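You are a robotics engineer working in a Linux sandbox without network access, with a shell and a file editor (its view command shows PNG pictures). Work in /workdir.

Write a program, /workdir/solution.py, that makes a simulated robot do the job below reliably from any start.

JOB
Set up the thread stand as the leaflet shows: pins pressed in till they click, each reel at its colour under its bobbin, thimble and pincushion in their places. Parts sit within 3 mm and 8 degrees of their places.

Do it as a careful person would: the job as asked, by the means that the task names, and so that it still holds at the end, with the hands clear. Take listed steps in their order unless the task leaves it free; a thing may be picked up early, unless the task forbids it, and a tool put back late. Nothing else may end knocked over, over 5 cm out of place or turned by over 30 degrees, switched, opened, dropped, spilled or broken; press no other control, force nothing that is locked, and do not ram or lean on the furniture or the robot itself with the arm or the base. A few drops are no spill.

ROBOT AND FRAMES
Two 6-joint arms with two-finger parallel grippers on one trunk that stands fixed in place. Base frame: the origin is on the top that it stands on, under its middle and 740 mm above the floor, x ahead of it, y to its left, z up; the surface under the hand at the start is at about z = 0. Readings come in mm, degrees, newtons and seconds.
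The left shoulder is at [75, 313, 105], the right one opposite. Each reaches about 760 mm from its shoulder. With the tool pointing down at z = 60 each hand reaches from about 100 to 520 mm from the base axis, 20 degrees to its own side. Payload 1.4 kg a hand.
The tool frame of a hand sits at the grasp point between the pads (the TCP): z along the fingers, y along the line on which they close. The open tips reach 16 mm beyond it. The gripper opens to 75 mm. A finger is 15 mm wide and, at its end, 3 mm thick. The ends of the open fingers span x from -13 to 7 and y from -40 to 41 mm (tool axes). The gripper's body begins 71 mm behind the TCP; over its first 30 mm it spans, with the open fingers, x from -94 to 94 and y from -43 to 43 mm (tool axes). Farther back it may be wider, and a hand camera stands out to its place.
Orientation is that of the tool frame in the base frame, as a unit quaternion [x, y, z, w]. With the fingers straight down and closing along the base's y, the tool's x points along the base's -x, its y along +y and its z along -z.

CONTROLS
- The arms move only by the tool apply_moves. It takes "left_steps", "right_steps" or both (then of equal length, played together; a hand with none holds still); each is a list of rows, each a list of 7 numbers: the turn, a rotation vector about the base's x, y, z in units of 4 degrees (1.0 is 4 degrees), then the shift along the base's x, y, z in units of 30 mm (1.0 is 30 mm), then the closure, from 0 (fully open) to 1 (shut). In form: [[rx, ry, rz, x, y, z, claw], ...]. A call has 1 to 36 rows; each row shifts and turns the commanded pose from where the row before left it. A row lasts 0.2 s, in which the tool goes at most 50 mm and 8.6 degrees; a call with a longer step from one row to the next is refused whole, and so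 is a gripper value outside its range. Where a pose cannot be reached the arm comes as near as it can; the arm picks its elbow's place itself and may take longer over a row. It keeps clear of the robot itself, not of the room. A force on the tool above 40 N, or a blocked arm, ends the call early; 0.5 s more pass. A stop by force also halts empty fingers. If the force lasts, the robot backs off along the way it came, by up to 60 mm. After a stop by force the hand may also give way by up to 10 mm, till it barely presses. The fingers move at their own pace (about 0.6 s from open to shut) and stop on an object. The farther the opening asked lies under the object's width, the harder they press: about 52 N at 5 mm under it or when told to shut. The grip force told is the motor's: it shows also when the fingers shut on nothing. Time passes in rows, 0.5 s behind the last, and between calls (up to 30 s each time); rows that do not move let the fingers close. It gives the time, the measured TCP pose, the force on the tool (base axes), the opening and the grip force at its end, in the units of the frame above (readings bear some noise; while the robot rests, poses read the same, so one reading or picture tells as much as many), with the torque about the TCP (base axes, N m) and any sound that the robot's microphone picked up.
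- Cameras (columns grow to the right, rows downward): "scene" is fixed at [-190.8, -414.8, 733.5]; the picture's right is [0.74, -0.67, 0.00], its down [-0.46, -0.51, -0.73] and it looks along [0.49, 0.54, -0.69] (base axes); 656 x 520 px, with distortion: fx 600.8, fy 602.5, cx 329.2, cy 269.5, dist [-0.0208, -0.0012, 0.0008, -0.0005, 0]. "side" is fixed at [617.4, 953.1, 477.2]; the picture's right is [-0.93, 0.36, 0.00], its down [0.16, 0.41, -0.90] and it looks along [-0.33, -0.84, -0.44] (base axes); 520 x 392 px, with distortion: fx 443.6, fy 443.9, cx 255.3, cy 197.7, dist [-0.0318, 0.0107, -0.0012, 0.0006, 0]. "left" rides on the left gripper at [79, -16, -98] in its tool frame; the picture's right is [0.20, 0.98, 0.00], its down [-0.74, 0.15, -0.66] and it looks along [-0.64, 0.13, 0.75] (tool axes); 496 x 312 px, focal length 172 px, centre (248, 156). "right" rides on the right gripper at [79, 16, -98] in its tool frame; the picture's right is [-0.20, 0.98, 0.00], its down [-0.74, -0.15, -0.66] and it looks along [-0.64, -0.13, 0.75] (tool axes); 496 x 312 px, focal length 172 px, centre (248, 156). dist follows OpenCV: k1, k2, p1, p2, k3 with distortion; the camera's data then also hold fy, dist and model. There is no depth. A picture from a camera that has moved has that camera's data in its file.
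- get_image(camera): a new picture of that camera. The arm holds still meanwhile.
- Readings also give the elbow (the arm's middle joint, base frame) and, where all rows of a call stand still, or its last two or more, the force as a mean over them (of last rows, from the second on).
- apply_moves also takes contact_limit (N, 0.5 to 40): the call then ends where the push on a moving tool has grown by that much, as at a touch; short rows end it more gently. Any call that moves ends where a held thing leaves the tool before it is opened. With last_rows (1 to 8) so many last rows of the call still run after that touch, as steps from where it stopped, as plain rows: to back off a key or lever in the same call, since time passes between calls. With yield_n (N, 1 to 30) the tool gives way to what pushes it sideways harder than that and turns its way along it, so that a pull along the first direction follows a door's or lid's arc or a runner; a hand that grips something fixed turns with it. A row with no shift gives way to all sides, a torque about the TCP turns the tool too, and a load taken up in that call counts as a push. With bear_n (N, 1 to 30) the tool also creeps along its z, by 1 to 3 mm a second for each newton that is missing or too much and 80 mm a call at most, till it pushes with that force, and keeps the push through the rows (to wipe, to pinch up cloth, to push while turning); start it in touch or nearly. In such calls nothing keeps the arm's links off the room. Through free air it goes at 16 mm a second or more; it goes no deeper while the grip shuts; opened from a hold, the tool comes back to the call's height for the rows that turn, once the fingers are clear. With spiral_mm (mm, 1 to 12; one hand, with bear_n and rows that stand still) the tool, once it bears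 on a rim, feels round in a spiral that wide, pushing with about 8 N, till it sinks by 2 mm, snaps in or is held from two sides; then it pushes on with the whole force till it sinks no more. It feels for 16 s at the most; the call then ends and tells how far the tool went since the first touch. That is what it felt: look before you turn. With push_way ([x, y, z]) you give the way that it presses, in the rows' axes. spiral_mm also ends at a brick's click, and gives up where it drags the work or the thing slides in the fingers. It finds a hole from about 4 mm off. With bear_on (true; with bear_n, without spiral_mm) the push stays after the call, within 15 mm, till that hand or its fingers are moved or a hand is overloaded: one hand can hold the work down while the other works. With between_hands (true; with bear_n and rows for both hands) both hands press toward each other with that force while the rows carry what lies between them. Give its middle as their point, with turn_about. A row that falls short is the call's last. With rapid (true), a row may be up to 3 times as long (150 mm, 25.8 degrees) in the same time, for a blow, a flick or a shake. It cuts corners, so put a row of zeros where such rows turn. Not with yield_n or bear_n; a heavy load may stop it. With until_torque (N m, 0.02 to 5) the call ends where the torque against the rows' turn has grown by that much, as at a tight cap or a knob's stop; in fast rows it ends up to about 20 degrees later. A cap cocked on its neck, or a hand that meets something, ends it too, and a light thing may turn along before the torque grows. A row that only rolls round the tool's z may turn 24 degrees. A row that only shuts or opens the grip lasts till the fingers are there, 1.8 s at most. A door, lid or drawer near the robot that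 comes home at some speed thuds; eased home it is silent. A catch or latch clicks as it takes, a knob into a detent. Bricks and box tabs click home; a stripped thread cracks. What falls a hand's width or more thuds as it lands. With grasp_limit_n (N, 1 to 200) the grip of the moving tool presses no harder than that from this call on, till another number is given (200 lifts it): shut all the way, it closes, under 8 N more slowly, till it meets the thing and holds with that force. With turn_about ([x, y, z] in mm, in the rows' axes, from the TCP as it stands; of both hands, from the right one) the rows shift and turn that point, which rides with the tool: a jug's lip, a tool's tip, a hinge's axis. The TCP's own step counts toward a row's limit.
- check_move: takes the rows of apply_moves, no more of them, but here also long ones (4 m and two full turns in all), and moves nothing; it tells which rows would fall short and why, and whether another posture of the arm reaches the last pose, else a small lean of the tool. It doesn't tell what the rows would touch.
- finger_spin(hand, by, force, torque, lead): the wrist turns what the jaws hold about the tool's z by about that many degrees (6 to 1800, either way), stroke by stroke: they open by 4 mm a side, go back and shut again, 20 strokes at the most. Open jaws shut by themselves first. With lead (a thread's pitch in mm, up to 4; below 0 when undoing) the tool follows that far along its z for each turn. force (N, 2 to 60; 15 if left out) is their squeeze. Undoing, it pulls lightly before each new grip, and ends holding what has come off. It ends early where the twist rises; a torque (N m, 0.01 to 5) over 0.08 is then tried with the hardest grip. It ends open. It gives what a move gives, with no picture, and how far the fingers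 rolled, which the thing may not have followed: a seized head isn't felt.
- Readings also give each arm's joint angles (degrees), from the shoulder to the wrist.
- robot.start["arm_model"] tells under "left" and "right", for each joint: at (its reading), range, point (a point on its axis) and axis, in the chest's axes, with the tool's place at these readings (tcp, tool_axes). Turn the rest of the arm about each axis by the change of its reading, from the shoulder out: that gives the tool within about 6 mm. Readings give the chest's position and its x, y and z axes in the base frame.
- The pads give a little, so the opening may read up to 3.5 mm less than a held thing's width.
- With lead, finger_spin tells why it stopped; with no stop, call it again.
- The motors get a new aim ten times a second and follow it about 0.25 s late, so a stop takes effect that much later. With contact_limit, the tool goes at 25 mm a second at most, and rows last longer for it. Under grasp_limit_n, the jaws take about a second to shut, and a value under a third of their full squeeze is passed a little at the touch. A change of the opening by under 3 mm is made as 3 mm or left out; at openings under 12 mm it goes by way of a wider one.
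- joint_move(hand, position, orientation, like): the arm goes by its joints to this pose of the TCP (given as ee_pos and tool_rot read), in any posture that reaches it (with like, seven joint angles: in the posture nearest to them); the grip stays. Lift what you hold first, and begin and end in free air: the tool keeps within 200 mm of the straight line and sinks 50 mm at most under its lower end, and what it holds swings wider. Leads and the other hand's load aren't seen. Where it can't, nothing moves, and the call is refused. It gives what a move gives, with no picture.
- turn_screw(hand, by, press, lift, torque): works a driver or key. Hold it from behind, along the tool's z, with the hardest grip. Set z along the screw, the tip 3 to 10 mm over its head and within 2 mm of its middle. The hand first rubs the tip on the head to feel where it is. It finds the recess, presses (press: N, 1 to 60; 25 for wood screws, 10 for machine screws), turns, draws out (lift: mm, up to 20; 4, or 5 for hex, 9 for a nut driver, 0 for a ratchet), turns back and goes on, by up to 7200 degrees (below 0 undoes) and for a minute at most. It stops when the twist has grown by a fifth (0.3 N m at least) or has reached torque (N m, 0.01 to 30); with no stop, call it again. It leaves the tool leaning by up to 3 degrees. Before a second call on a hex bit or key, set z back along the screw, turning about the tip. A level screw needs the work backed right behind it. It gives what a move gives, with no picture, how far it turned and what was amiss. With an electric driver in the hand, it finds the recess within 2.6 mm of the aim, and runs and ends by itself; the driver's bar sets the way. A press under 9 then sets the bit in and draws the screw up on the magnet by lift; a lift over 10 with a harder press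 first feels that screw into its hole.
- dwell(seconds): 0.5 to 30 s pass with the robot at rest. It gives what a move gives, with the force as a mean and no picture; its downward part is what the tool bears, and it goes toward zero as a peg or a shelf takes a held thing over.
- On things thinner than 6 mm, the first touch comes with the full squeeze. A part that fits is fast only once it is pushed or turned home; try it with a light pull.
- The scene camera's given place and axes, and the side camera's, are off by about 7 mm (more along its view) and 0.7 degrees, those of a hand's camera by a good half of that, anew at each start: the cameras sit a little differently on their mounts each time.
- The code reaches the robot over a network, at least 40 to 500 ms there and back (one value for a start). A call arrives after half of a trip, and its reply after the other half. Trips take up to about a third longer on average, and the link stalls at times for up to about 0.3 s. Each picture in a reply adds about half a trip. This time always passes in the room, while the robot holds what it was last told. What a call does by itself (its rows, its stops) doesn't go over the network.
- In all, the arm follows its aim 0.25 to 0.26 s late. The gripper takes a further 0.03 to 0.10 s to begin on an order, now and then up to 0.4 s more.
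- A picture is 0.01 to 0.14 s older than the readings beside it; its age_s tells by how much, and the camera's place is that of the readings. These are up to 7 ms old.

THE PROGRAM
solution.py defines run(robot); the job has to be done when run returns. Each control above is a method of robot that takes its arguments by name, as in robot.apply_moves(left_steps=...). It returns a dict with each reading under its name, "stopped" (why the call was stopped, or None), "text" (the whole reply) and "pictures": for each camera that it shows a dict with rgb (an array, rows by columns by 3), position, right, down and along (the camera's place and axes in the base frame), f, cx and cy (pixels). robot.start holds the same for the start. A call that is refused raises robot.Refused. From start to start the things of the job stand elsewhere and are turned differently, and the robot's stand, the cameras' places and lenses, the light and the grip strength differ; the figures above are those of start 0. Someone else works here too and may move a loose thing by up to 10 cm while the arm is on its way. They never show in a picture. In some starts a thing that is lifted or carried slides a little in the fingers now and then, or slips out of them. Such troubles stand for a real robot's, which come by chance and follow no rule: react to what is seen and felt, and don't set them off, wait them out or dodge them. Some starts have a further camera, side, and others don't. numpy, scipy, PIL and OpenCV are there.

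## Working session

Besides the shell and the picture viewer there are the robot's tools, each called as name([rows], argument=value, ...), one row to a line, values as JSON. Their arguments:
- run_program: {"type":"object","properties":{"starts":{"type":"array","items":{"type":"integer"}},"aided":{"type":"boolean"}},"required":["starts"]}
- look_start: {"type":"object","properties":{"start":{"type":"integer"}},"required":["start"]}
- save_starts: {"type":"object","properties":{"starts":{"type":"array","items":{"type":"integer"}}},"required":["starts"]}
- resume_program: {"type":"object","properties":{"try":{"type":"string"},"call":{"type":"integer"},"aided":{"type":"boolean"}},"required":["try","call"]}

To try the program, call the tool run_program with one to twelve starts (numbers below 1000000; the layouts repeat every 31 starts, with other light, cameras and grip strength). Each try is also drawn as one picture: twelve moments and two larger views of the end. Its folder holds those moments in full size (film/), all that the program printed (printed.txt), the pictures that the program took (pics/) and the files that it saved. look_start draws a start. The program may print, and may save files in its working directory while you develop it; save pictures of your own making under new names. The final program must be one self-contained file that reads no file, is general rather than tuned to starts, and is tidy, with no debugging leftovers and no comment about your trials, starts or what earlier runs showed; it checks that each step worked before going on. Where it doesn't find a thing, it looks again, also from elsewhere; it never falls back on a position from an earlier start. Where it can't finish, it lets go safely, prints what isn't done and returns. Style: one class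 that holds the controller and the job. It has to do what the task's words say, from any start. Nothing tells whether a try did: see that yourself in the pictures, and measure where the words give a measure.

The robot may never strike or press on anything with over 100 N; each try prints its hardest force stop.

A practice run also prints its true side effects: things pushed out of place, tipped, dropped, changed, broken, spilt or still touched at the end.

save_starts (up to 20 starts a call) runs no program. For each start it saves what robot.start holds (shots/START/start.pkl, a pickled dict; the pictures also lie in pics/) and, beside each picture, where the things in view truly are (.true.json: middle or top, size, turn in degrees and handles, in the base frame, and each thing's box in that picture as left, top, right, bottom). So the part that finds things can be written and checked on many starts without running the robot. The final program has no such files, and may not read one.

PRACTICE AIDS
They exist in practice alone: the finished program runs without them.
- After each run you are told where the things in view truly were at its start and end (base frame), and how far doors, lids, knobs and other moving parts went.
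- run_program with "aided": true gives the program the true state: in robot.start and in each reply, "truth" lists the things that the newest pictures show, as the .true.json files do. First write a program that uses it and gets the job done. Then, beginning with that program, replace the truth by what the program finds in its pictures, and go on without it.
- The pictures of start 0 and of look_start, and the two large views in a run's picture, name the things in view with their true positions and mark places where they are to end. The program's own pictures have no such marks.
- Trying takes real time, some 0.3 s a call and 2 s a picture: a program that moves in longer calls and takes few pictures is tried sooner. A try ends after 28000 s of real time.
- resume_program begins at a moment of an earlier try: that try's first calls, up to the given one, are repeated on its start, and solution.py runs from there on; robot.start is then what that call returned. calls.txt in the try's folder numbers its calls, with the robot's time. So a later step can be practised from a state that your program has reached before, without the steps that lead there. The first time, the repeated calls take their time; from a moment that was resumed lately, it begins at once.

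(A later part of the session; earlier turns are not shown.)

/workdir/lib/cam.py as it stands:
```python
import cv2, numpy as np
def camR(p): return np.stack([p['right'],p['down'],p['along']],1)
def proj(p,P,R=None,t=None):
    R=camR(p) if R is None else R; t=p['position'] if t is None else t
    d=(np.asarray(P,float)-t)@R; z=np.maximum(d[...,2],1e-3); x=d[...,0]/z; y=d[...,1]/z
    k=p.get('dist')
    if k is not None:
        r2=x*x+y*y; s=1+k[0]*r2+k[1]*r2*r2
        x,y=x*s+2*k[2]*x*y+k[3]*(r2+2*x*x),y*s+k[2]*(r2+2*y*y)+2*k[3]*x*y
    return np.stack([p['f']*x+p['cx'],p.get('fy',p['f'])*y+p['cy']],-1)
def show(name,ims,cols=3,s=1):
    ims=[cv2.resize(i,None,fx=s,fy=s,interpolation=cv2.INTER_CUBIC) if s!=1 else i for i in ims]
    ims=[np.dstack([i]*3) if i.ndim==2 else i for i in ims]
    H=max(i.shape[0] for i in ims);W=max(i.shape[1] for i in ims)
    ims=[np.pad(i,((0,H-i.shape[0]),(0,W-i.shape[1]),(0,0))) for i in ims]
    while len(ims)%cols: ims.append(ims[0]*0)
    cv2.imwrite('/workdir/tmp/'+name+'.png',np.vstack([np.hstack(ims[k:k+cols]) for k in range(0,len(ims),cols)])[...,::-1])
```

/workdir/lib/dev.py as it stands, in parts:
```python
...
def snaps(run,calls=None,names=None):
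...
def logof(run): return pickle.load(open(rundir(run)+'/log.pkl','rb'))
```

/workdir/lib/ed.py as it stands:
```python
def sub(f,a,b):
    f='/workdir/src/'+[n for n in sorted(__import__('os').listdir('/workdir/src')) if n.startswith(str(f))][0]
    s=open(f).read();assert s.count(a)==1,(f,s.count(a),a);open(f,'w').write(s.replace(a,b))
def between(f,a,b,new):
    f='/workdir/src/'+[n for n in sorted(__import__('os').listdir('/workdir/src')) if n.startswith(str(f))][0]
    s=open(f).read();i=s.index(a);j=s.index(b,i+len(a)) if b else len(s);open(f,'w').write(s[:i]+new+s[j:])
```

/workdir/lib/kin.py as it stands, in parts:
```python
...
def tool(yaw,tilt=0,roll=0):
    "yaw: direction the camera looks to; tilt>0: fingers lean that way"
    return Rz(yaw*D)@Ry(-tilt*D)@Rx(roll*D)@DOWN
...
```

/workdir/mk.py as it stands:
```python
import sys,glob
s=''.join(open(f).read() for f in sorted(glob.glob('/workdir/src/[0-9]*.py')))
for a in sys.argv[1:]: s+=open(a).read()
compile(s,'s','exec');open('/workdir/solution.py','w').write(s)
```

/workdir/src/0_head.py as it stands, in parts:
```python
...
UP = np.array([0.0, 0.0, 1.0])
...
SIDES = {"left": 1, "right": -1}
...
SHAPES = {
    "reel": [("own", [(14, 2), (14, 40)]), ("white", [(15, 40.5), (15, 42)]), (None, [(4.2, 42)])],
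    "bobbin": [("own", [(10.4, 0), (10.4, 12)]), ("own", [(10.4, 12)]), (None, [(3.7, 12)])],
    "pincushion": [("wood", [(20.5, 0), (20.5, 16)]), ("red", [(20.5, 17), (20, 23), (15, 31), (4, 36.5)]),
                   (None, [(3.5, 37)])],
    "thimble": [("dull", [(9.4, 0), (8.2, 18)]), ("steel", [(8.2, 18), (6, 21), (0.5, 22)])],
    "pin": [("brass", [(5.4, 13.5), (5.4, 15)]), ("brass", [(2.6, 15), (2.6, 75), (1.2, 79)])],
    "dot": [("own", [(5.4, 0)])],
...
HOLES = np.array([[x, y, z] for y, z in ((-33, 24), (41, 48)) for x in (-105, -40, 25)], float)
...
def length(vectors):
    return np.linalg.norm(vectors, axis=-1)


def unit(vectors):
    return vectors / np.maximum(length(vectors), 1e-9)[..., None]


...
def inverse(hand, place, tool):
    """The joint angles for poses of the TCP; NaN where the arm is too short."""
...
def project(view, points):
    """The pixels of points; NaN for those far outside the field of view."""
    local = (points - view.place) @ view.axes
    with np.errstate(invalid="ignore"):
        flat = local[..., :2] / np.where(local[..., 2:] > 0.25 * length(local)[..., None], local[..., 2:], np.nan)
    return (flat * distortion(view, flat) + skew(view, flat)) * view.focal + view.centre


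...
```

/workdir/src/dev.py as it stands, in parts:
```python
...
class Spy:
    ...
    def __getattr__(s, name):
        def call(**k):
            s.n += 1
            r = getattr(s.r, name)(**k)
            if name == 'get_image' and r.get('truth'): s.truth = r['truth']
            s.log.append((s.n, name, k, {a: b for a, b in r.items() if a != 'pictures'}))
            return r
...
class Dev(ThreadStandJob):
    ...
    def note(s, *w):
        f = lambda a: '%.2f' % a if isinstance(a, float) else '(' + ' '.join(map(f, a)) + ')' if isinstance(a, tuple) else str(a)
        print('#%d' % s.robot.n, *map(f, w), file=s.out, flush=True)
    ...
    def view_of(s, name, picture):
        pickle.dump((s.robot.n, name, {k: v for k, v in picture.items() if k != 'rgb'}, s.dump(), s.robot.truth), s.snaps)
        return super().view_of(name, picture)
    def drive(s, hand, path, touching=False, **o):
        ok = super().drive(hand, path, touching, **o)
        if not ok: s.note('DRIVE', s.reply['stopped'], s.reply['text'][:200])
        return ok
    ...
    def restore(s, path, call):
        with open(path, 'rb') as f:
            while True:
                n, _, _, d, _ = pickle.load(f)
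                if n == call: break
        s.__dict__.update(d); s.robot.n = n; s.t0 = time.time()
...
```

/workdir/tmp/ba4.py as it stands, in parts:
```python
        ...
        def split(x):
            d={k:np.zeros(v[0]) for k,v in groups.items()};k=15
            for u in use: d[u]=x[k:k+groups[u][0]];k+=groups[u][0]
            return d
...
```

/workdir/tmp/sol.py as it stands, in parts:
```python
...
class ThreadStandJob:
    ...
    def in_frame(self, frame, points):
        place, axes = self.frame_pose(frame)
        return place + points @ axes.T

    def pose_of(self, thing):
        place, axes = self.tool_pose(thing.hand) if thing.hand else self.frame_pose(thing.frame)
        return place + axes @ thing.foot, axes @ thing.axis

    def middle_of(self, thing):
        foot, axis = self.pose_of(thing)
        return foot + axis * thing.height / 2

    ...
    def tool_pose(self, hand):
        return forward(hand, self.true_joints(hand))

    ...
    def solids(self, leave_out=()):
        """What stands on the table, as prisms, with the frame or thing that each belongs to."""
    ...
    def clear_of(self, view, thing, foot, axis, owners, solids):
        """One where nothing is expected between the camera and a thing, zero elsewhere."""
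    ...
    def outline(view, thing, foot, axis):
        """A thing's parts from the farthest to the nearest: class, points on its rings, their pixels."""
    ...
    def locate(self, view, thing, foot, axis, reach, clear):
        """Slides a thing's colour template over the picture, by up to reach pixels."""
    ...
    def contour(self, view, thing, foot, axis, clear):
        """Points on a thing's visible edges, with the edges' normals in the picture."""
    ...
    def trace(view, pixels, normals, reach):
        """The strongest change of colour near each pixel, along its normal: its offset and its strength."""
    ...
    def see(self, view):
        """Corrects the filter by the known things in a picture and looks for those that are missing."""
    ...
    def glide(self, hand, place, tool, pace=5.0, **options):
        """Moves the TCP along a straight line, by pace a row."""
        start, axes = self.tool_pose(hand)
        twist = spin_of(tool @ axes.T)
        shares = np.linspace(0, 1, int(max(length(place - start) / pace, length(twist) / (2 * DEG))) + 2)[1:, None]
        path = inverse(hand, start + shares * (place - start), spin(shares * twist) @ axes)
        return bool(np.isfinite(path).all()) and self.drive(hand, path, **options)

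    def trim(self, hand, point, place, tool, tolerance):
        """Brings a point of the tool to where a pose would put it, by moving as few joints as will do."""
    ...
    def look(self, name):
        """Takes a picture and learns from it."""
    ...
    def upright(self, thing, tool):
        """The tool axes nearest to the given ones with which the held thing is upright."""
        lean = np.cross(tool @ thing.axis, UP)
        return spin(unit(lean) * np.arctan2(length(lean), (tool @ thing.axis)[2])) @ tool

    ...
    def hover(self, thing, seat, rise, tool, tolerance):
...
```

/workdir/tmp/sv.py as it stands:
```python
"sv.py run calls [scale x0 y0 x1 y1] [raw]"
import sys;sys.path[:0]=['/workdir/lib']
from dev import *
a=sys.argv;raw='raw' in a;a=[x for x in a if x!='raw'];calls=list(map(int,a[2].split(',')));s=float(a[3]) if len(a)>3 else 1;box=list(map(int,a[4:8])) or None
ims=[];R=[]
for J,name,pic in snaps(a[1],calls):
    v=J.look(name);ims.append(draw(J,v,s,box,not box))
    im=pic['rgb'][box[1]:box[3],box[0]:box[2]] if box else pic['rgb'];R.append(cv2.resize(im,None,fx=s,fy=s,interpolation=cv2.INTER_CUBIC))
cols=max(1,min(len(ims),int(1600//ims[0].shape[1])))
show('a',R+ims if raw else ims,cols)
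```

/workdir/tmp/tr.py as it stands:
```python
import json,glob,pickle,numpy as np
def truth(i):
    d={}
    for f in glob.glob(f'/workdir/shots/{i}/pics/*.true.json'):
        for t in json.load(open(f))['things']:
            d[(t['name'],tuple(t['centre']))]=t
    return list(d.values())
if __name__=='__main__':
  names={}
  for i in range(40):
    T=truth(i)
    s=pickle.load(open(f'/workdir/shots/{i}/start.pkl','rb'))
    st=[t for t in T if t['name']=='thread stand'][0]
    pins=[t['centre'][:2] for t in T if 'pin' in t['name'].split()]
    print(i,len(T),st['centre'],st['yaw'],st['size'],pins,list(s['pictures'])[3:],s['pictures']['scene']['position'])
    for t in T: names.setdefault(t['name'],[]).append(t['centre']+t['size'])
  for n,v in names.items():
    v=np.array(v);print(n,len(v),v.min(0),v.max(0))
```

```bash
cd /workdir; grep -v -e ' load ' -e ' take ' runs/011_start9/notes.txt | cut -c1-330
```

```text
#65 plan 0.00 right [-0.17  0.   -0.98]
#79 shut 4.30 58.20 [ 7.58  0.05 62.38] [-0.17  0.   -0.99]
#87 hover 22 0.48 [ 0.35 -0.1  21.41] [-0.08  0.1  57.3 ]
#89 hover 16 0.39 [-0.89 -0.03 16.71] [ 0.53  0.29 57.29]
#90 SPIRAL 16.60 [ 1.26  1.57 -0.07] [ 0.62 -1.58 57.27] [0.1, 0.4, -0.1] stopped in row 3 (right hand): it sank and bears again, or is held from two sides; the commanded pose is now the measured one snap ['the right tool went since the first touch: [1.9, -0.3, -6.1]', 'heard: snap', 'stopped in row 3 (right hand): it sank and b
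#92 after [-0.6, -0.7, 0.0] [ 1.59  1.33 -0.1 ]
#93 step [1.53 1.63 0.14]
#97 placed pin 1 False
#97 plan 0.00 right [-0.17  0.   -0.98]
#108 shut 3.90 58.20 [ 8.03 -0.3  62.6 ] [-0.17  0.   -0.98]
#120 hover 22 0.55 [ 0.34 -0.95 21.82] [-0.33 -0.2  57.29]
#128 hover 16 0.52 [ 0.17  0.22 15.46] [ 0.21 -0.35 57.29]
#129 SPIRAL 18.20 [ 0.35  2.05 12.32] [ 0.11 -0.75 57.29] [-1.5, -1.5, 8.2] None None ['the right tool went since the first touch: [1.9, 1.7, -0.2]']
#131 after [-0.7, -0.4, 9.0] [-1.3   0.13 12.39]
#132 step [-1.61 -0.15 12.94]
#136 placed pin 2 False
#136 plan 0.00 right [-0.17  0.   -0.98]
#152 shut 4.30 57.50 [ 8.08 -0.42 62.62] [-0.17 -0.   -0.98]
#164 hover 22 0.46 [-0.44 -0.67 21.94] [ 0.03  0.19 57.3 ]
#168 hover 16 0.24 [-0.02 -0.71 15.97] [ 0.04  0.02 57.3 ]
#169 SPIRAL 18.10 [ 4.67  7.07 13.37] [ 0.57 -2.84 57.22] [-1.1, 0.1, 8.8] None None ['the right tool went since the first touch: [1.8, -1.9, -0.2]']
#171 after [-1.4, 0.9, 9.6] [ 3.54  7.62 13.38]
#172 step [ 2.    8.44 14.02]
#176 placed pin 3 False
#176 plan 0.00 right [-0.17  0.   -0.98]
#190 shut 4.30 57.80 [ 8.41  0.22 63.35] [-0.18 -0.   -0.98]
#199 hover 22 0.55 [ 0.69  0.15 21.73] [-0.49  0.34 57.29]
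#206 hover 16 0.56 [ 1.18 -0.23 16.54] [-0.78 -0.3  57.29]
#207 SPIRAL 18.00 [ 7.5  -0.74 14.17] [-1.95 -0.43 57.26] [-2.0, -1.9, 8.8] None None ['the right tool went since the first touch: [1.7, 1.8, -0.2]']
#209 after [-2.1, -1.2, 8.0] [ 7.86 -0.53 15.06]
#210 step [ 7.27 -0.71 15.88]
#214 placed pin 4 False
#214 plan 0.00 right [-0.17  0.   -0.98]
#229 shut 4.30 58.00 [ 7.23 -0.14 63.56] [-0.17 -0.   -0.99]
#237 hover 22 0.43 [ 0.02 -0.35 21.46] [ 0.22  0.45 57.29]
#239 hover 16 0.35 [-0.37 -0.21 15.92] [ 0.1   0.31 57.29]
#240 SPIRAL 18.70 [0.4  1.16 3.94] [-4.29 -1.5  57.12] [1.0, -2.4, 7.3] None None ['the right tool went since the first touch: [-3.7, -1.0, -4.6]']
#242 after [0.4, -2.1, 6.0] [1.72 0.04 4.11]
#243 step [2.05 0.49 4.57]
#247 placed pin 5 False
#247 plan 0.00 right [-0.17  0.   -0.98]
#273 shut 4.30 57.80 [ 7.28 -0.11 62.58] [-0.17  0.01 -0.99]
#287 hover 22 1.17 [ 0.25  0.14 23.05] [-0.47 -0.44 57.29]
#289 hover 16 0.49 [-1.42  0.05 15.65] [ 0.87  0.77 57.28]
#290 SPIRAL 8.70 [ 0.83  1.1  -0.36] [-0.22  1.64 57.27] [-0.4, 0.1, -1.1] stopped in row 3 (right hand): it sank and bears again, or is held from two sides; the commanded pose is now the measured one snap ['the right tool went since the first touch: [1.3, 1.5, -14.1]', 'heard: snap', 'stopped in row 3 (right hand): it sank and 
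#292 after [0.2, -0.3, 0.6] [ 0.43  0.05 -0.46]
#293 step [ 0.71 -0.11 -0.47]
#297 placed pin 6 True
#297 plan red reel 0.01 right [-0.17  0.   -0.98]
#315 shut 28.10 57.80 [ 2.73  0.06 36.53] [-0.17  0.   -0.98]
#328 hover 72 1.25 [ 0.75  0.5  74.1 ] [-0.59 -0.66 57.29]
#331 hover 67 0.44 [ 0.55 -0.4  67.49] [ 0.05 -0.25 57.3 ]
#333 down 58 [ 0.75  0.55 58.29] [1.6, 0.8, -0.1] None
#335 down 39.00 [ 0.19  0.78 39.65] [2.9, 1.0, 0.4] None
#337 down 20.00 [ 0.46  0.79 21.16] [0.7, 2.6, 0.4] None
#339 down 1.00 [0.76 0.65 0.14] [1.1, 0.5, 0.7] None
#343 placed red reel True
#343 plan blue reel 0.00 right [-0.17  0.   -0.98]
#355 shut 28.10 57.80 [ 3.64  0.12 36.68] [-0.17  0.   -0.98]
#365 hover 72 0.57 [ 0.36 -0.01 72.7 ] [-0.52 -0.28 57.29]
#372 hover 67 0.23 [ 0.06  0.32 67.52] [-0.21 -0.25 57.29]
#374 down 58 [-0.79 -0.03 57.4 ] [0.5, -0.2, 0.7] None
#376 down 39.00 [-1.31  0.21 39.03] [1.5, 0.9, 0.9] None
#378 down 20.00 [-0.67  0.5  20.72] [1.4, 1.0, 0.2] None
#380 down 1.00 [-0.26  0.79  8.15] [1.0, -0.9, 3.1] None
#384 placed blue reel False
#384 plan red bobbin 0.81 right [-0.09  0.   -1.  ]
#388 DRIVE None time_s: 738.1
left_ee_pos: [95.1, 437.5, 199.4]
left_tool_rot: [-0.594, 0.783, 0.114, 0.146]
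left_ft_force: [0.3, 0.0, 0.6]
left_moment: [0.02, 0.02, 0.01]
left_finger_gap: 74.9
left_grip_force: 0.1
l
#396 DRIVE None time_s: 746.0
left_ee_pos: [95.1, 437.5, 199.4]
left_tool_rot: [-0.594, 0.783, 0.114, 0.146]
left_ft_force: [-0.5, -0.1, 0.0]
left_moment: [0.03, 0.03, 0.01]
left_finger_gap: 74.9
left_grip_force: 0.1
#397 DRIVE None time_s: 747.0
left_ee_pos: [95.1, 437.5, 199.4]
left_tool_rot: [-0.594, 0.783, 0.114, 0.146]
left_ft_force: [-0.8, 0.1, 0.2]
left_moment: [0.0, -0.01, -0.01]
left_finger_gap: 74.9
left_grip_force: 0.0
#399 DRIVE None time_s: 748.3
left_ee_pos: [95.1, 437.5, 199.4]
left_tool_rot: [-0.594, 0.783, 0.114, 0.146]
left_ft_force: [0.2, -0.4, 0.0]
left_moment: [-0.04, -0.01, -0.03]
left_finger_gap: 74.9
left_grip_force: 0
#400 DRIVE None time_s: 749.2
left_ee_pos: [95.1, 437.5, 199.4]
left_tool_rot: [-0.594, 0.783, 0.114, 0.146]
left_ft_force: [0.3, 0.0, 0.6]
left_moment: [0.01, 0.0, 0.02]
left_finger_gap: 74.9
left_grip_force: 0.0
le
#402 DRIVE None time_s: 750.5
left_ee_pos: [95.1, 437.5, 199.4]
left_tool_rot: [-0.594, 0.783, 0.114, 0.146]
left_ft_force: [-0.7, -1.3, 1.2]
left_moment: [0.02, 0.0, 0.01]
left_finger_gap: 74.9
left_grip_force: 0.1

#403 DRIVE None time_s: 751.4
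left_ee_pos: [95.1, 437.5, 199.4]
left_tool_rot: [-0.594, 0.783, 0.114, 0.146]
left_ft_force: [0.6, -0.5, -0.7]
left_moment: [-0.02, -0.02, 0.01]
left_finger_gap: 74.9
left_grip_force: 0
#405 shut 0.00 44.70 [-0.71  0.24 48.08] [-0.09  0.   -1.  ]
#420 hover 30 15.87 [-15.19   2.52  30.49] [-0.61  0.14 57.29]
#428 hover 25 19.64 [-18.01  -4.66  24.4 ] [ 1.84 -0.26 57.27]
#430 down 16 [-27.61   3.37  19.75] [0.6, 0.9, 0.0] None
#432 down 11.00 [-29.24   5.13  14.24] [-1.9, -0.8, -0.9] None
#434 down 6.00 [-27.49   6.07  10.03] [-0.2, 0.3, -0.2] None
#436 down 1.00 [-25.58   6.51   3.9 ] [-1.2, -1.4, -0.9] None
#440 placed red bobbin False
#440 plan blue bobbin 0.00 right [-0.17  0.   -0.98]
#465 shut 19.90 58.20 [ 0.44  0.93 19.24] [-0.18 -0.   -0.98]
#475 hover 30 0.26 [ 0.24  0.27 29.45] [-0.47 -0.67 57.29]
#479 hover 25 0.47 [ 0.51  0.23 24.18] [-0.13  0.11 57.3 ]
#481 down 16 [ 0.17  0.53 16.17] [1.2, 0.5, 1.1] None
#483 down 11.00 [ 0.01  0.74 11.3 ] [0.2, -0.4, 0.3] None
#485 down 6.00 [-0.18  0.28  5.82] [-1.0, -0.2, 0.9] None
#487 down 1.00 [ 0.32 -0.65  1.4 ] [0.1, 1.6, 0.3] None
#491 placed blue bobbin False
#491 plan the pincushion 6.10 left [-0.09  0.   -1.  ]
#505 shut 39.80 57.70 [-1.31  0.81 30.16] [-0.08 -0.   -1.  ]
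#519 hover 18 0.40 [-0.16  0.14 18.63] [ 0.08  0.06 57.3 ]
#525 hover 13 0.56 [-0.45 -0.38 13.83] [-0.14 -0.08 57.3 ]
#527 down 4 [-0.3  -0.76 13.15] [-1.0, -1.9, 8.3] None
#529 down 3.00 [-0.38 -0.9  13.34] [-0.1, -0.5, 7.1] None
#531 down 2.00 [-0.29 -0.95 13.24] [-1.0, 1.4, 6.5] None
#533 down 1.00 [-0.42 -1.16 13.28] [-1.3, 0.1, 6.6] None
#537 placed the pincushion True
#537 plan the thimble 6.95 left [ 0.  0. -1.]
#556 shut 0.00 44.60 [-2.09 -0.53 21.08] [ 0.  0. -1.]
#565 hover 22 0.48 [-0.07 -0.04 21.52] [-0.24  0.07 57.3 ]
#568 hover 17 0.33 [-0.02  0.35 16.56] [ 0.02  0.23 57.3 ]
#570 down 8 [ 0.46  0.36 11.56] [0.2, 0.2, 4.1] None
#572 down 5.67 [ 0.08  0.26 11.53] [1.2, -0.1, 5.9] None
#574 down 3.33 [ 0.15  0.26 11.51] [1.0, 0.1, 8.0] None
#576 down 1.00 [ 0.21  0.33 11.43] [1.7, 0.7, 9.7] None
#580 placed the thimble False
#580 real 647.91 cpu 60.30
```

```bash
cd /workdir; sed -i "s/s.reply\['text'\]\[:200\]/[x[:200] for x in s.reply['text'].split('\\\\n') if 'reach' in x]/; s/            r = getattr(s.r, name)(\*\*k)/            t = time.time(); r = getattr(s.r, name)(**k); r['real'] = time.time() - t/" src/dev.py; python tmp/sv.py 011 505,525,533,537,555,465,479,331 3 180 50 313 190 raw; python - <<'E'
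import sys;sys.path[:0]=['/workdir/lib']
from dev import *
L,_=logof(11);print(len([e for e in L if e[1]=='get_image']),[e[0] for e in L if e[1]=='get_image' and 460<e[0]])
for e in L:
    if e[0] in(388,400): print([x[:400] for x in e[3]['text'].split('\n') if 'reach' in x])
E
```

```text
192 [462, 464, 466, 468, 471, 475, 479, 481, 483, 485, 487, 489, 491, 498, 500, 502, 504, 506, 508, 511, 519, 525, 527, 529, 531, 533, 535, 537, 543, 548, 551, 555, 557, 559, 562, 565, 568, 570, 572, 574, 576, 578, 580]
["right hand out of reach, approached as far as the arm can: row 1 (row 1: the arm would meet the robot's body; short by 4.0 mm and 1.0 degrees)"]
["right hand out of reach, approached as far as the arm can: row 1 (row 1: the arm would meet the robot's body; short by 32.0 mm and 2.0 degrees)"]
```

View /workdir/tmp/a.png

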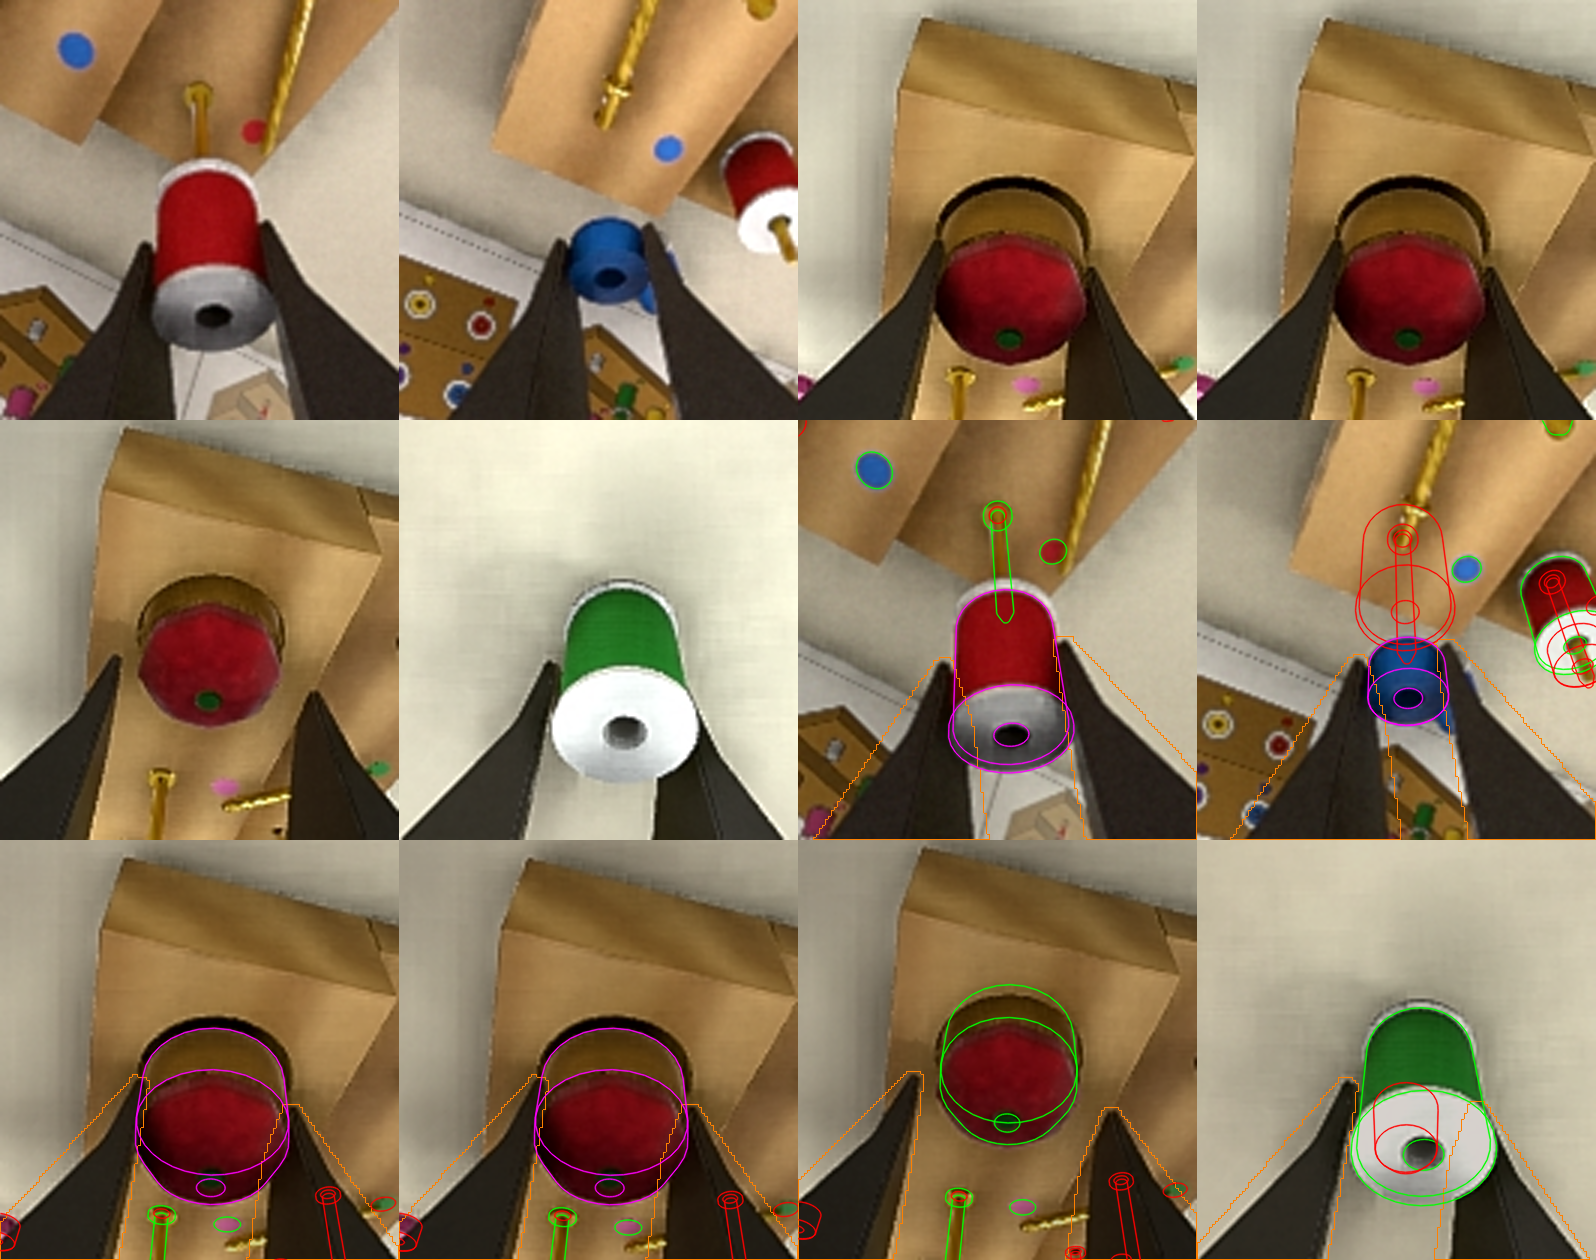

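```bash
cd /workdir; cat > tmp/shape.py <<'E'
import sys;sys.path[:0]=['/workdir/lib']
from dev import *
from scipy.optimize import least_squares
def gather(runs,kind,minpx,n=24):
    out=[]
    for run in runs:
      for J,name,pic in snaps(run,names=SIDES):
        if J.n<30: continue
        v=J.view_of(name,pic);ts=[]
        for t in J.parts:
            if t.kind==kind and t.frame.known and not t.hand and t.frame is not J.stand:
                m=J.middle_of(t);px=project(v,m);d=length(m-v.place)
                if (np.abs(px-v.size/2)<v.size/2-25).all() and 172/d*t.radius>minpx: ts.append(t)
        if not ts: continue
        J.see(v)
        if len(v.seen)<4: continue
        for t in ts:
            f,a=J.pose_of(t);clear=J.clear_of(v,t,f,a,*J.solids());m=J.locate(v,t,f,a,3,clear)
            if m.visible>.85 and m.quality>.45 and (kind!='thimble' or t.sightings>2): out.append((J,v,t,f,clear>0))
        v.maps={}
    return [out[i] for i in np.linspace(0,len(out)-1,min(n,len(out))).astype(int)]
def calib(data,make,x0,sx,names):
    x=np.array(x0,float);kind=data[0][2].kind;sx=np.array(sx,float)
    slack=np.diag([2,2,.6,.003,.003,.003])
    for it in range(7):
        A=[];B=[];sup=[];zs=[]
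        for J,v,t,f,clear in data:
            clear=clear.astype(np.float32);SHAPES[kind]=make(x)
            fit=J.fit(v,t,f,UP,clear,slack,f)
            if not fit: continue
            sup.append(fit.support);zs.append(fit.foot[2])
            P,N=J.contour(v,t,fit.foot,fit.axis,clear);px=project(v,P);off,st=J.trace(v,px,N,2.5 if it<3 else 1.5)
            def dist(x_,d):
                SHAPES[kind]=make(x_);best=np.full(len(px),99.)
                for k,(_,_,pp) in enumerate(J.outline(v,t,fit.foot+d,fit.axis)):
                    h=cv2.convexHull(pp.astype(np.float32));yield np.array([-cv2.pointPolygonTest(h,tuple(map(float,p)),True) for p in px])
            D0=np.array(list(dist(x,0)));own=len(D0)-1-np.argmax(np.abs(D0[::-1])<.05,0);r=np.arange(len(px));d0=D0[own,r]
            Jx=np.array([(d0-np.array(list(dist(x+.2*e,0)))[own,r])/.2 for e in np.eye(len(x))]).T
            Jp=np.array([(d0-np.array(list(dist(x,.2*e)))[own,r])/.2 for e in np.eye(3)]).T
            w=np.sqrt(st/(1+(off/(1.2 if it<3 else .6))**2))/.5
            Jp=np.r_[Jp*w[:,None],np.diag([.5,.5,1/.6])];Jx=np.r_[Jx*w[:,None],np.zeros((3,len(x)))];b=np.r_[off*w,-(fit.foot-f)*[.5,.5,1/.6]]
            Q=np.eye(len(b))-Jp@np.linalg.pinv(Jp);A.append(Q@Jx);B.append(Q@b)
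        x=x+np.linalg.lstsq(np.r_[np.concatenate(A),np.diag(1/sx)],np.r_[np.concatenate(B),(x0-x)/sx],rcond=None)[0]
        if it in(0,6): print(kind,len(sup),'support %.2f z %.2f'%(np.mean(sup),np.mean(zs)),dict(zip(names.split(),x.round(1).tolist())))
    SHAPES[kind]=make(x);ims=[]
    for J,v,t,f,clear in sorted(data,key=lambda d:length(d[1].place-d[3]))[::max(1,len(data)//6)][:6]:
        fit=J.fit(v,t,f,UP,clear.astype(np.float32),slack,f);pp=np.concatenate([p for _,_,p in J.outline(v,t,fit.foot,fit.axis)]);c=(pp.min(0)+pp.max(0))/2;r=np.ptp(pp,axis=0).max()/2+4;s=130/r
        im=cv2.warpAffine(np.clip(v.image,0,255).astype(np.uint8),np.array([[s,0,130-c[0]*s],[0,s,130-c[1]*s]]),(260,260),flags=cv2.INTER_CUBIC)
        for p in project(v,J.contour(v,t,fit.foot,fit.axis,clear.astype(np.float32))[0]): cv2.circle(im,tuple(np.round((p-c)*s+130).astype(int)),1,(0,255,255),-1)
        ims.append(im)
    return ims+[ims[0]*0]*(6-len(ims))
if __name__=='__main__':
    runs=sys.argv[1:];ims=[]
    ims+=calib(gather(runs,'reel',10),lambda x:[("own",[(x[0],x[1]),(x[0],x[3])]),("white",[(x[2],x[3]),(x[2],42)]),(None,[(x[4],42)])],[14,2,15,40.5,4.2],[1]*5,'rt z0 rf z1 bore')
    ims+=calib(gather(runs,'bobbin',7),lambda x:[("own",[(x[0],x[3]),(x[0],12)]),("own",[(x[1],12)]),(None,[(x[2],12)])],[10.4,10.4,3.7,0],[1]*4,'r rtop bore z0')
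    ims+=calib(gather(runs,'pincushion',10),lambda x:[("wood",[(x[0],0),(x[0],x[1])]),("red",[(x[2],x[3]),(x[4],x[5]),(x[6],x[7]),(4,36)]),(None,[(x[8],x[9])])],[20.5,17,19.5,18,19.5,23,14,31,3.3,37],[1,2,1,2,1,2,2,2,1,1],'rb zb r0 z0 r1 z1 r2 z2 rd zd')
    ims+=calib(gather(runs,'pin',3),lambda x:[("brass",[(x[0],x[1]),(x[0],x[2])]),("brass",[(x[3],x[2]),(x[3],x[4]),(x[5],x[6])])],[5.4,13.5,15,2.6,75,1.2,79],[1,1,1,1,2,1,1],'rc z0 z1 r zs rt zt')
    show('a',ims,6)
E
python tmp/shape.py 011
```

```text
reel 24 support 0.88 z -0.39 {'rt': 13.9, 'z0': 3.2, 'rf': 15.0, 'z1': 40.6, 'bore': 4.2}
reel 24 support 0.96 z -0.06 {'rt': 13.9, 'z0': 3.3, 'rf': 15.0, 'z1': 39.7, 'bore': 4.2}
bobbin 24 support 0.95 z 0.06 {'r': 10.2, 'rtop': 10.5, 'bore': 3.8, 'z0': 0.0}
bobbin 24 support 0.97 z -0.03 {'r': 10.3, 'rtop': 10.6, 'bore': 3.8, 'z0': 0.1}
pincushion 13 support 0.56 z 0.57 {'rb': 20.6, 'zb': 18.2, 'r0': 19.9, 'z0': 19.6, 'r1': 20.4, 'z1': 24.1, 'r2': 14.1, 'z2': 33.3, 'rd': 3.5, 'zd': 37.8}
pincushion 13 support 0.84 z 0.05 {'rb': 20.7, 'zb': 19.4, 'r0': 19.4, 'z0': 19.4, 'r1': 20.5, 'z1': 24.9, 'r2': 14.6, 'z2': 33.1, 'rd': 3.6, 'zd': 37.7}
pin 9 support 0.81 z 7.81 {'rc': 5.5, 'z0': 14.3, 'z1': 14.9, 'r': 2.5, 'zs': 74.3, 'rt': 1.5, 'zt': 77.4}
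pin 9 support 0.86 z 8.00 {'rc': 5.5, 'z0': 14.8, 'z1': 15.0, 'r': 2.5, 'zs': 74.1, 'rt': 1.4, 'zt': 77.5}
```

View /workdir/tmp/a.png

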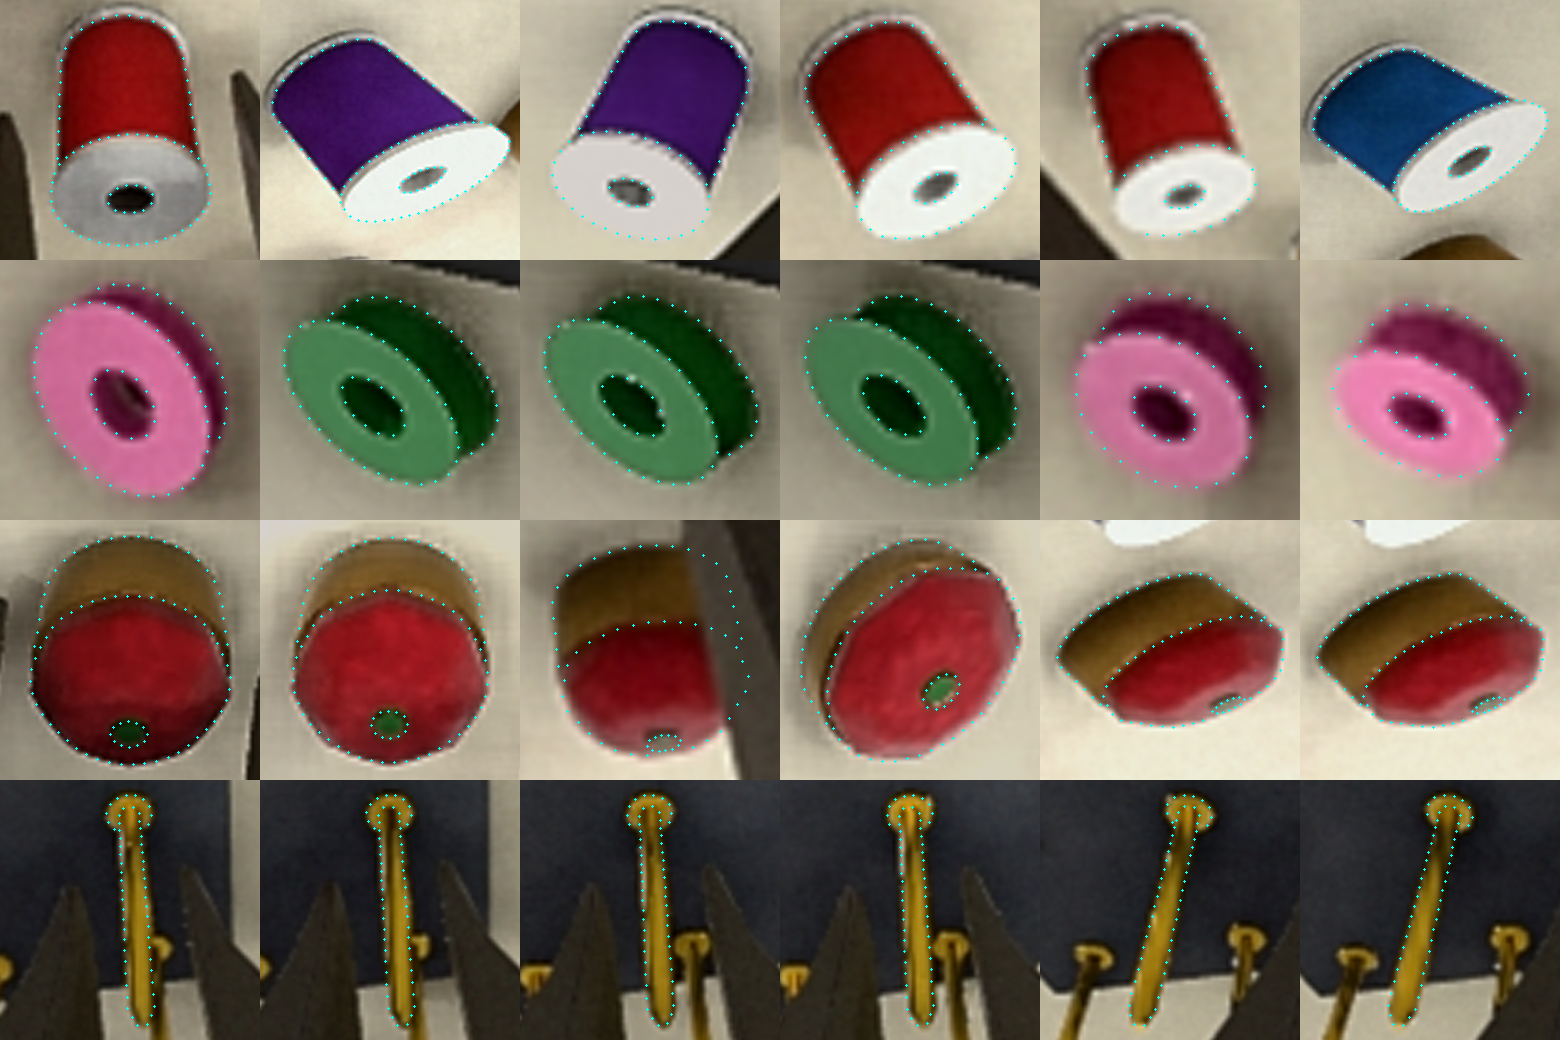

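```bash
cd /workdir
PYTHONPATH=lib python - <<'E'
from ed import *
between(0,'    "reel": [("own"','    "thimble"','''    "reel": [("own", [(13.9, 3.2), (13.9, 39.7)]), ("white", [(15, 39.7), (15, 42)]), (None, [(4.2, 42)])],
    "bobbin": [("own", [(10.3, 0), (10.3, 12)]), ("own", [(10.55, 12)]), (None, [(3.8, 12)])],
    "pincushion": [("wood", [(20.7, 0), (20.7, 19.4)]), ("red", [(19.4, 19.4), (20.5, 24.9), (14.6, 33), (4, 36)]),
                   (None, [(3.6, 37.6)])],
''')
sub(0,'[(5.4, 13.5), (5.4, 15)]), ("brass", [(2.6, 15), (2.6, 75), (1.2, 79)])]','[(5.5, 14.5), (5.5, 15.2)]), ("brass", [(2.5, 15.2), (2.5, 74.2), (1.4, 77.8)])]')
E
cat > tmp/x3.py <<'E'
def main(s):
    s.restore('/workdir/runs/011_start9/snaps.pkl',128)
    t=s.pins[1];seat=HOLES[1]-14*UP;h=t.hand;a=s.arms[h];tool=s.tool_pose(h)[1]
    s.hover(t,seat,17,tool,.6);s.look(h)
    rng=np.random.default_rng(1);tool=s.upright(t,tool)
    off=lambda:s.pose_of(t)[0]-s.in_frame(s.stand,seat)
    for trial in range(16):
        d=np.r_[unit(rng.normal(size=2))*(0,1.2,1.8,2.5)[trial%4],0];pre=(2.5,4.5)[trial//4%2]
        c=s.in_frame(s.stand,seat)+d-tool@t.foot
        s.glide(h,c+17*UP,tool,2);s.trim(h,t.foot,c+17*UP,tool,.7);o0=off()
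        s.glide(h,c+(14-pre)*UP,tool,1.5,touching=True);log=[(off(),s.reply[h+'_ft_force'][2])]
        for k in range(7):
            if off()[2]<12.3: break
            an=(k+np.arange(1,13)/12)*2*np.pi;r=.6+.6*(an/2/np.pi%4)
            P=c+np.c_[r*np.cos(an),r*np.sin(an),0*an+14-pre]
            s.drive(h,inverse(h,P,tool),touching=True);log.append((off(),s.reply[h+'_ft_force'][2]))
        s.note(trial,d[:2],pre,'hover',o0,'loops',len(log)-1,'z',np.array([l[0][2] for l in log]),'f',np.array([l[1] for l in log]),'end',off()[:2])
        p,R=s.tool_pose(h);s.glide(h,p+(18-off()[2])*UP,R,2,touching=True)
        if trial%4==3: s.look(h)
Dev.main=main
E
python mk.py src/dev.py tmp/x3.py
```

```text
(no output)
```

resume_program(try="011_start9", call=128)

```text
start 9: the program ran to its end; ended at 548 s after 132 calls; force stops 0; side effects: ts pin1 is still touched; picture: runs/012_start9/film.png
truly, at the start (base frame, mm): thread stand middle [229.0, -66.0, 24.0], turned 179.0 degrees; red cotton reel middle [308.0, 74.0, 21.0], turned -59.0 degrees; red wound bobbin middle [111.0, -419.0, 6.0], turned 84.0 degrees; yellow cotton reel middle [337.0, 190.0, 21.0], turned -118.0 degrees; yellow wound bobbin middle [231.0, -464.0, 6.0], turned -56.0 degrees; green cotton reel middle [345.0, 286.0, 21.0], turned -83.0 degrees; green wound bobbin middle [111.0, -232.0, 6.0], turned 1.0 degrees; blue cotton reel middle [153.0, 106.0, 21.0], turned 151.0 degrees; blue wound bobbin middle [232.0, -406.0, 6.0], turned 157.0 degrees; purple cotton reel middle [218.0, 153.0, 21.0], turned 34.0 degrees; purple wound bobbin middle [158.0, -426.0, 6.0], turned -160.0 degrees; pink cotton reel middle [247.0, 280.0, 21.0], turned -80.0 degrees; pink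 wound bobbin middle [305.0, -190.0, 6.0], turned -113.0 degrees; steel thimble middle [68.0, 66.0, 11.0], turned -150.0 degrees; red pincushion middle [166.0, 224.0, 19.0], turned -78.0 degrees; brass reel pin middle [415.0, -332.0, 48.0], turned -102.0 degrees
truly, at the end (base frame, mm): thread stand middle [229.0, -66.0, 24.0], turned 179.0 degrees; red cotton reel middle [308.0, 74.0, 21.0], turned -59.0 degrees; red wound bobbin middle [111.0, -419.0, 6.0], turned 84.0 degrees; yellow cotton reel middle [337.0, 190.0, 21.0], turned -118.0 degrees; yellow wound bobbin middle [231.0, -464.0, 6.0], turned -56.0 degrees; green cotton reel middle [345.0, 286.0, 21.0], turned -83.0 degrees; green wound bobbin middle [111.0, -232.0, 6.0], turned 1.0 degrees; blue cotton reel middle [153.0, 106.0, 21.0], turned 151.0 degrees; blue wound bobbin middle [232.0, -406.0, 6.0], turned 157.0 degrees; purple cotton reel middle [218.0, 153.0, 21.0], turned 34.0 degrees; purple wound bobbin middle [158.0, -426.0, 6.0], turned -160.0 degrees; pink cotton reel middle [247.0, 280.0, 21.0], turned -80.0 degrees; pink wound bobbin middle [305.0, -190.0, 6.0], turned -113.0 degrees; steel thimble middle [68.0, 66.0, 11.0], turned -150.0 degrees; red pincushion middle [166.0, 224.0, 19.0], turned -78.0 degrees; brass reel pin middle [335.0, -35.0, 50.0], turned -50.0 degrees
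```

```bash
cd /workdir; d=$(ls -d runs/* | tail -1); echo $d; cat $d/printed.txt; cut -c1-250 $d/notes.txt
```

```text
runs/012_start9
#133 load ([-0.23 -0.23  0.01 -0.54  0.23  0.1 ] 0.8052523)
#133 hover 17 0.53 [-0.3  -0.48 16.93] [ 0.74  0.06 57.29]
#134 load ([-0.27 -0.11  0.04 -0.13  0.2   0.01] 0.77863675)
#137 0 [0. 0.] 2.50 hover [ 0.1   0.61 17.46] loops 0 z [12.14] f [1.1] end [0.13 1.26]
#144 1 [ 0.29 -1.16] 2.50 hover [ 0.31 -1.13 16.75] loops 3 z [14.09 14.34 14.27 11.92] f [ 6.3  0.5  0.2 -1.3] end [1.24 1.38]
#149 2 [1.61 0.8 ] 2.50 hover [ 1.44  0.84 17.26] loops 1 z [12.64 11.69] f [1.3 0. ] end [1.52 2.14]
#156 3 [-1.7   1.84] 2.50 hover [-1.82  1.95 17.03] loops 3 z [14.28 14.46 13.36 11.64] f [ 5.4  1.1  0.3 -1.7] end [0.99 2.32]
#158 load ([-0.29 -0.1   0.06  0.1   0.11 -0.01] 0.79050076)
#164 4 [0. 0.] 4.50 hover [-0.16 -0.19 16.43] loops 1 z [12.4  11.05] f [ 0.1 -0.4] end [2.42 0.04]
#171 5 [0.06 1.2 ] 4.50 hover [ 0.43  1.57 17.57] loops 0 z [10.94] f [1.6] end [1.25 1.75]
#183 6 [-1.76 -0.39] 4.50 hover [-1.64 -0.48 16.71] loops 7 z [14.12 14.1  14.06 14.07 14.24 14.35 14.37 14.27] f [5.1 2.  1.2 1.8 1.3 1.7 0.3 0.9] end [-0.3  -1.09]
#188 7 [-1.57  1.95] 4.50 hover [-1.48  1.5  17.16] loops 2 z [14.27 14.11 11.54] f [ 5.8  1.  -0.3] end [1.2  2.22]
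#190 load ([-0.15 -0.06 -0.12  0.12  0.25 -0.01] 0.78916717)
#195 8 [ 0. -0.] 2.50 hover [ 0.33  0.37 17.09] loops 1 z [12.36 12.27] f [ 1.2 -0.1] end [1.32 0.47]
#206 9 [-1.14 -0.37] 2.50 hover [-1.22 -0.55 15.87] loops 7 z [14.07 14.06 14.01 13.97 14.15 14.17 14.13 14.11] f [ 6.   1.1  0.2  0.8  0.6  2.1  0.2 -0.2] end [ 2.34 -1.66]
#216 10 [ 0.05 -1.8 ] 2.50 hover [-0.21 -2.08 17.07] loops 7 z [13.97 14.29 14.32 14.29 14.13 14.23 14.25 14.2 ] f [ 4.2  1.6  0.5  0.9  1.7  0.6 -0.4 -0.5] end [ 3.69 -3.36]
#221 11 [1.97 1.54] 2.50 hover [ 2.21  0.91 17.12] loops 1 z [12.34 11.53] f [ 0.7 -1.7] end [1.55 1.61]
#223 load ([-0.17 -0.33 -0.08 -0.34  0.2   0.12] 0.8213953)
#228 12 [-0. -0.] 4.50 hover [ 0.33  0.25 17.54] loops 0 z [10.48] f [1.3] end [0.25 1.29]
#241 13 [-0.46 -1.11] 4.50 hover [-0.72 -1.43 16.08] loops 7 z [14.15 13.89 14.1  14.12 13.95 14.06 13.98 13.95] f [1.5 0.  1.1 1.1 2.2 0.  1.5 0.4] end [ 2.11 -1.51]
#246 14 [1.26 1.28] 4.50 hover [ 0.78  1.08 17.38] loops 0 z [10.92] f [1.1] end [0.67 1.78]
#258 15 [ 2.21 -1.16] 4.50 hover [ 2.34 -1.53 16.21] loops 7 z [14.14 14.32 14.25 14.16 14.33 14.14 14.06 14.07] f [6.4 2.4 1.9 1.  1.9 0.7 2.7 1.9] end [ 2.24 -0.79]
#260 load ([ 0.02  0.13  0.19  0.01  0.13 -0.02] 0.8274025)
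#260 real 180.13 cpu 2.79
```

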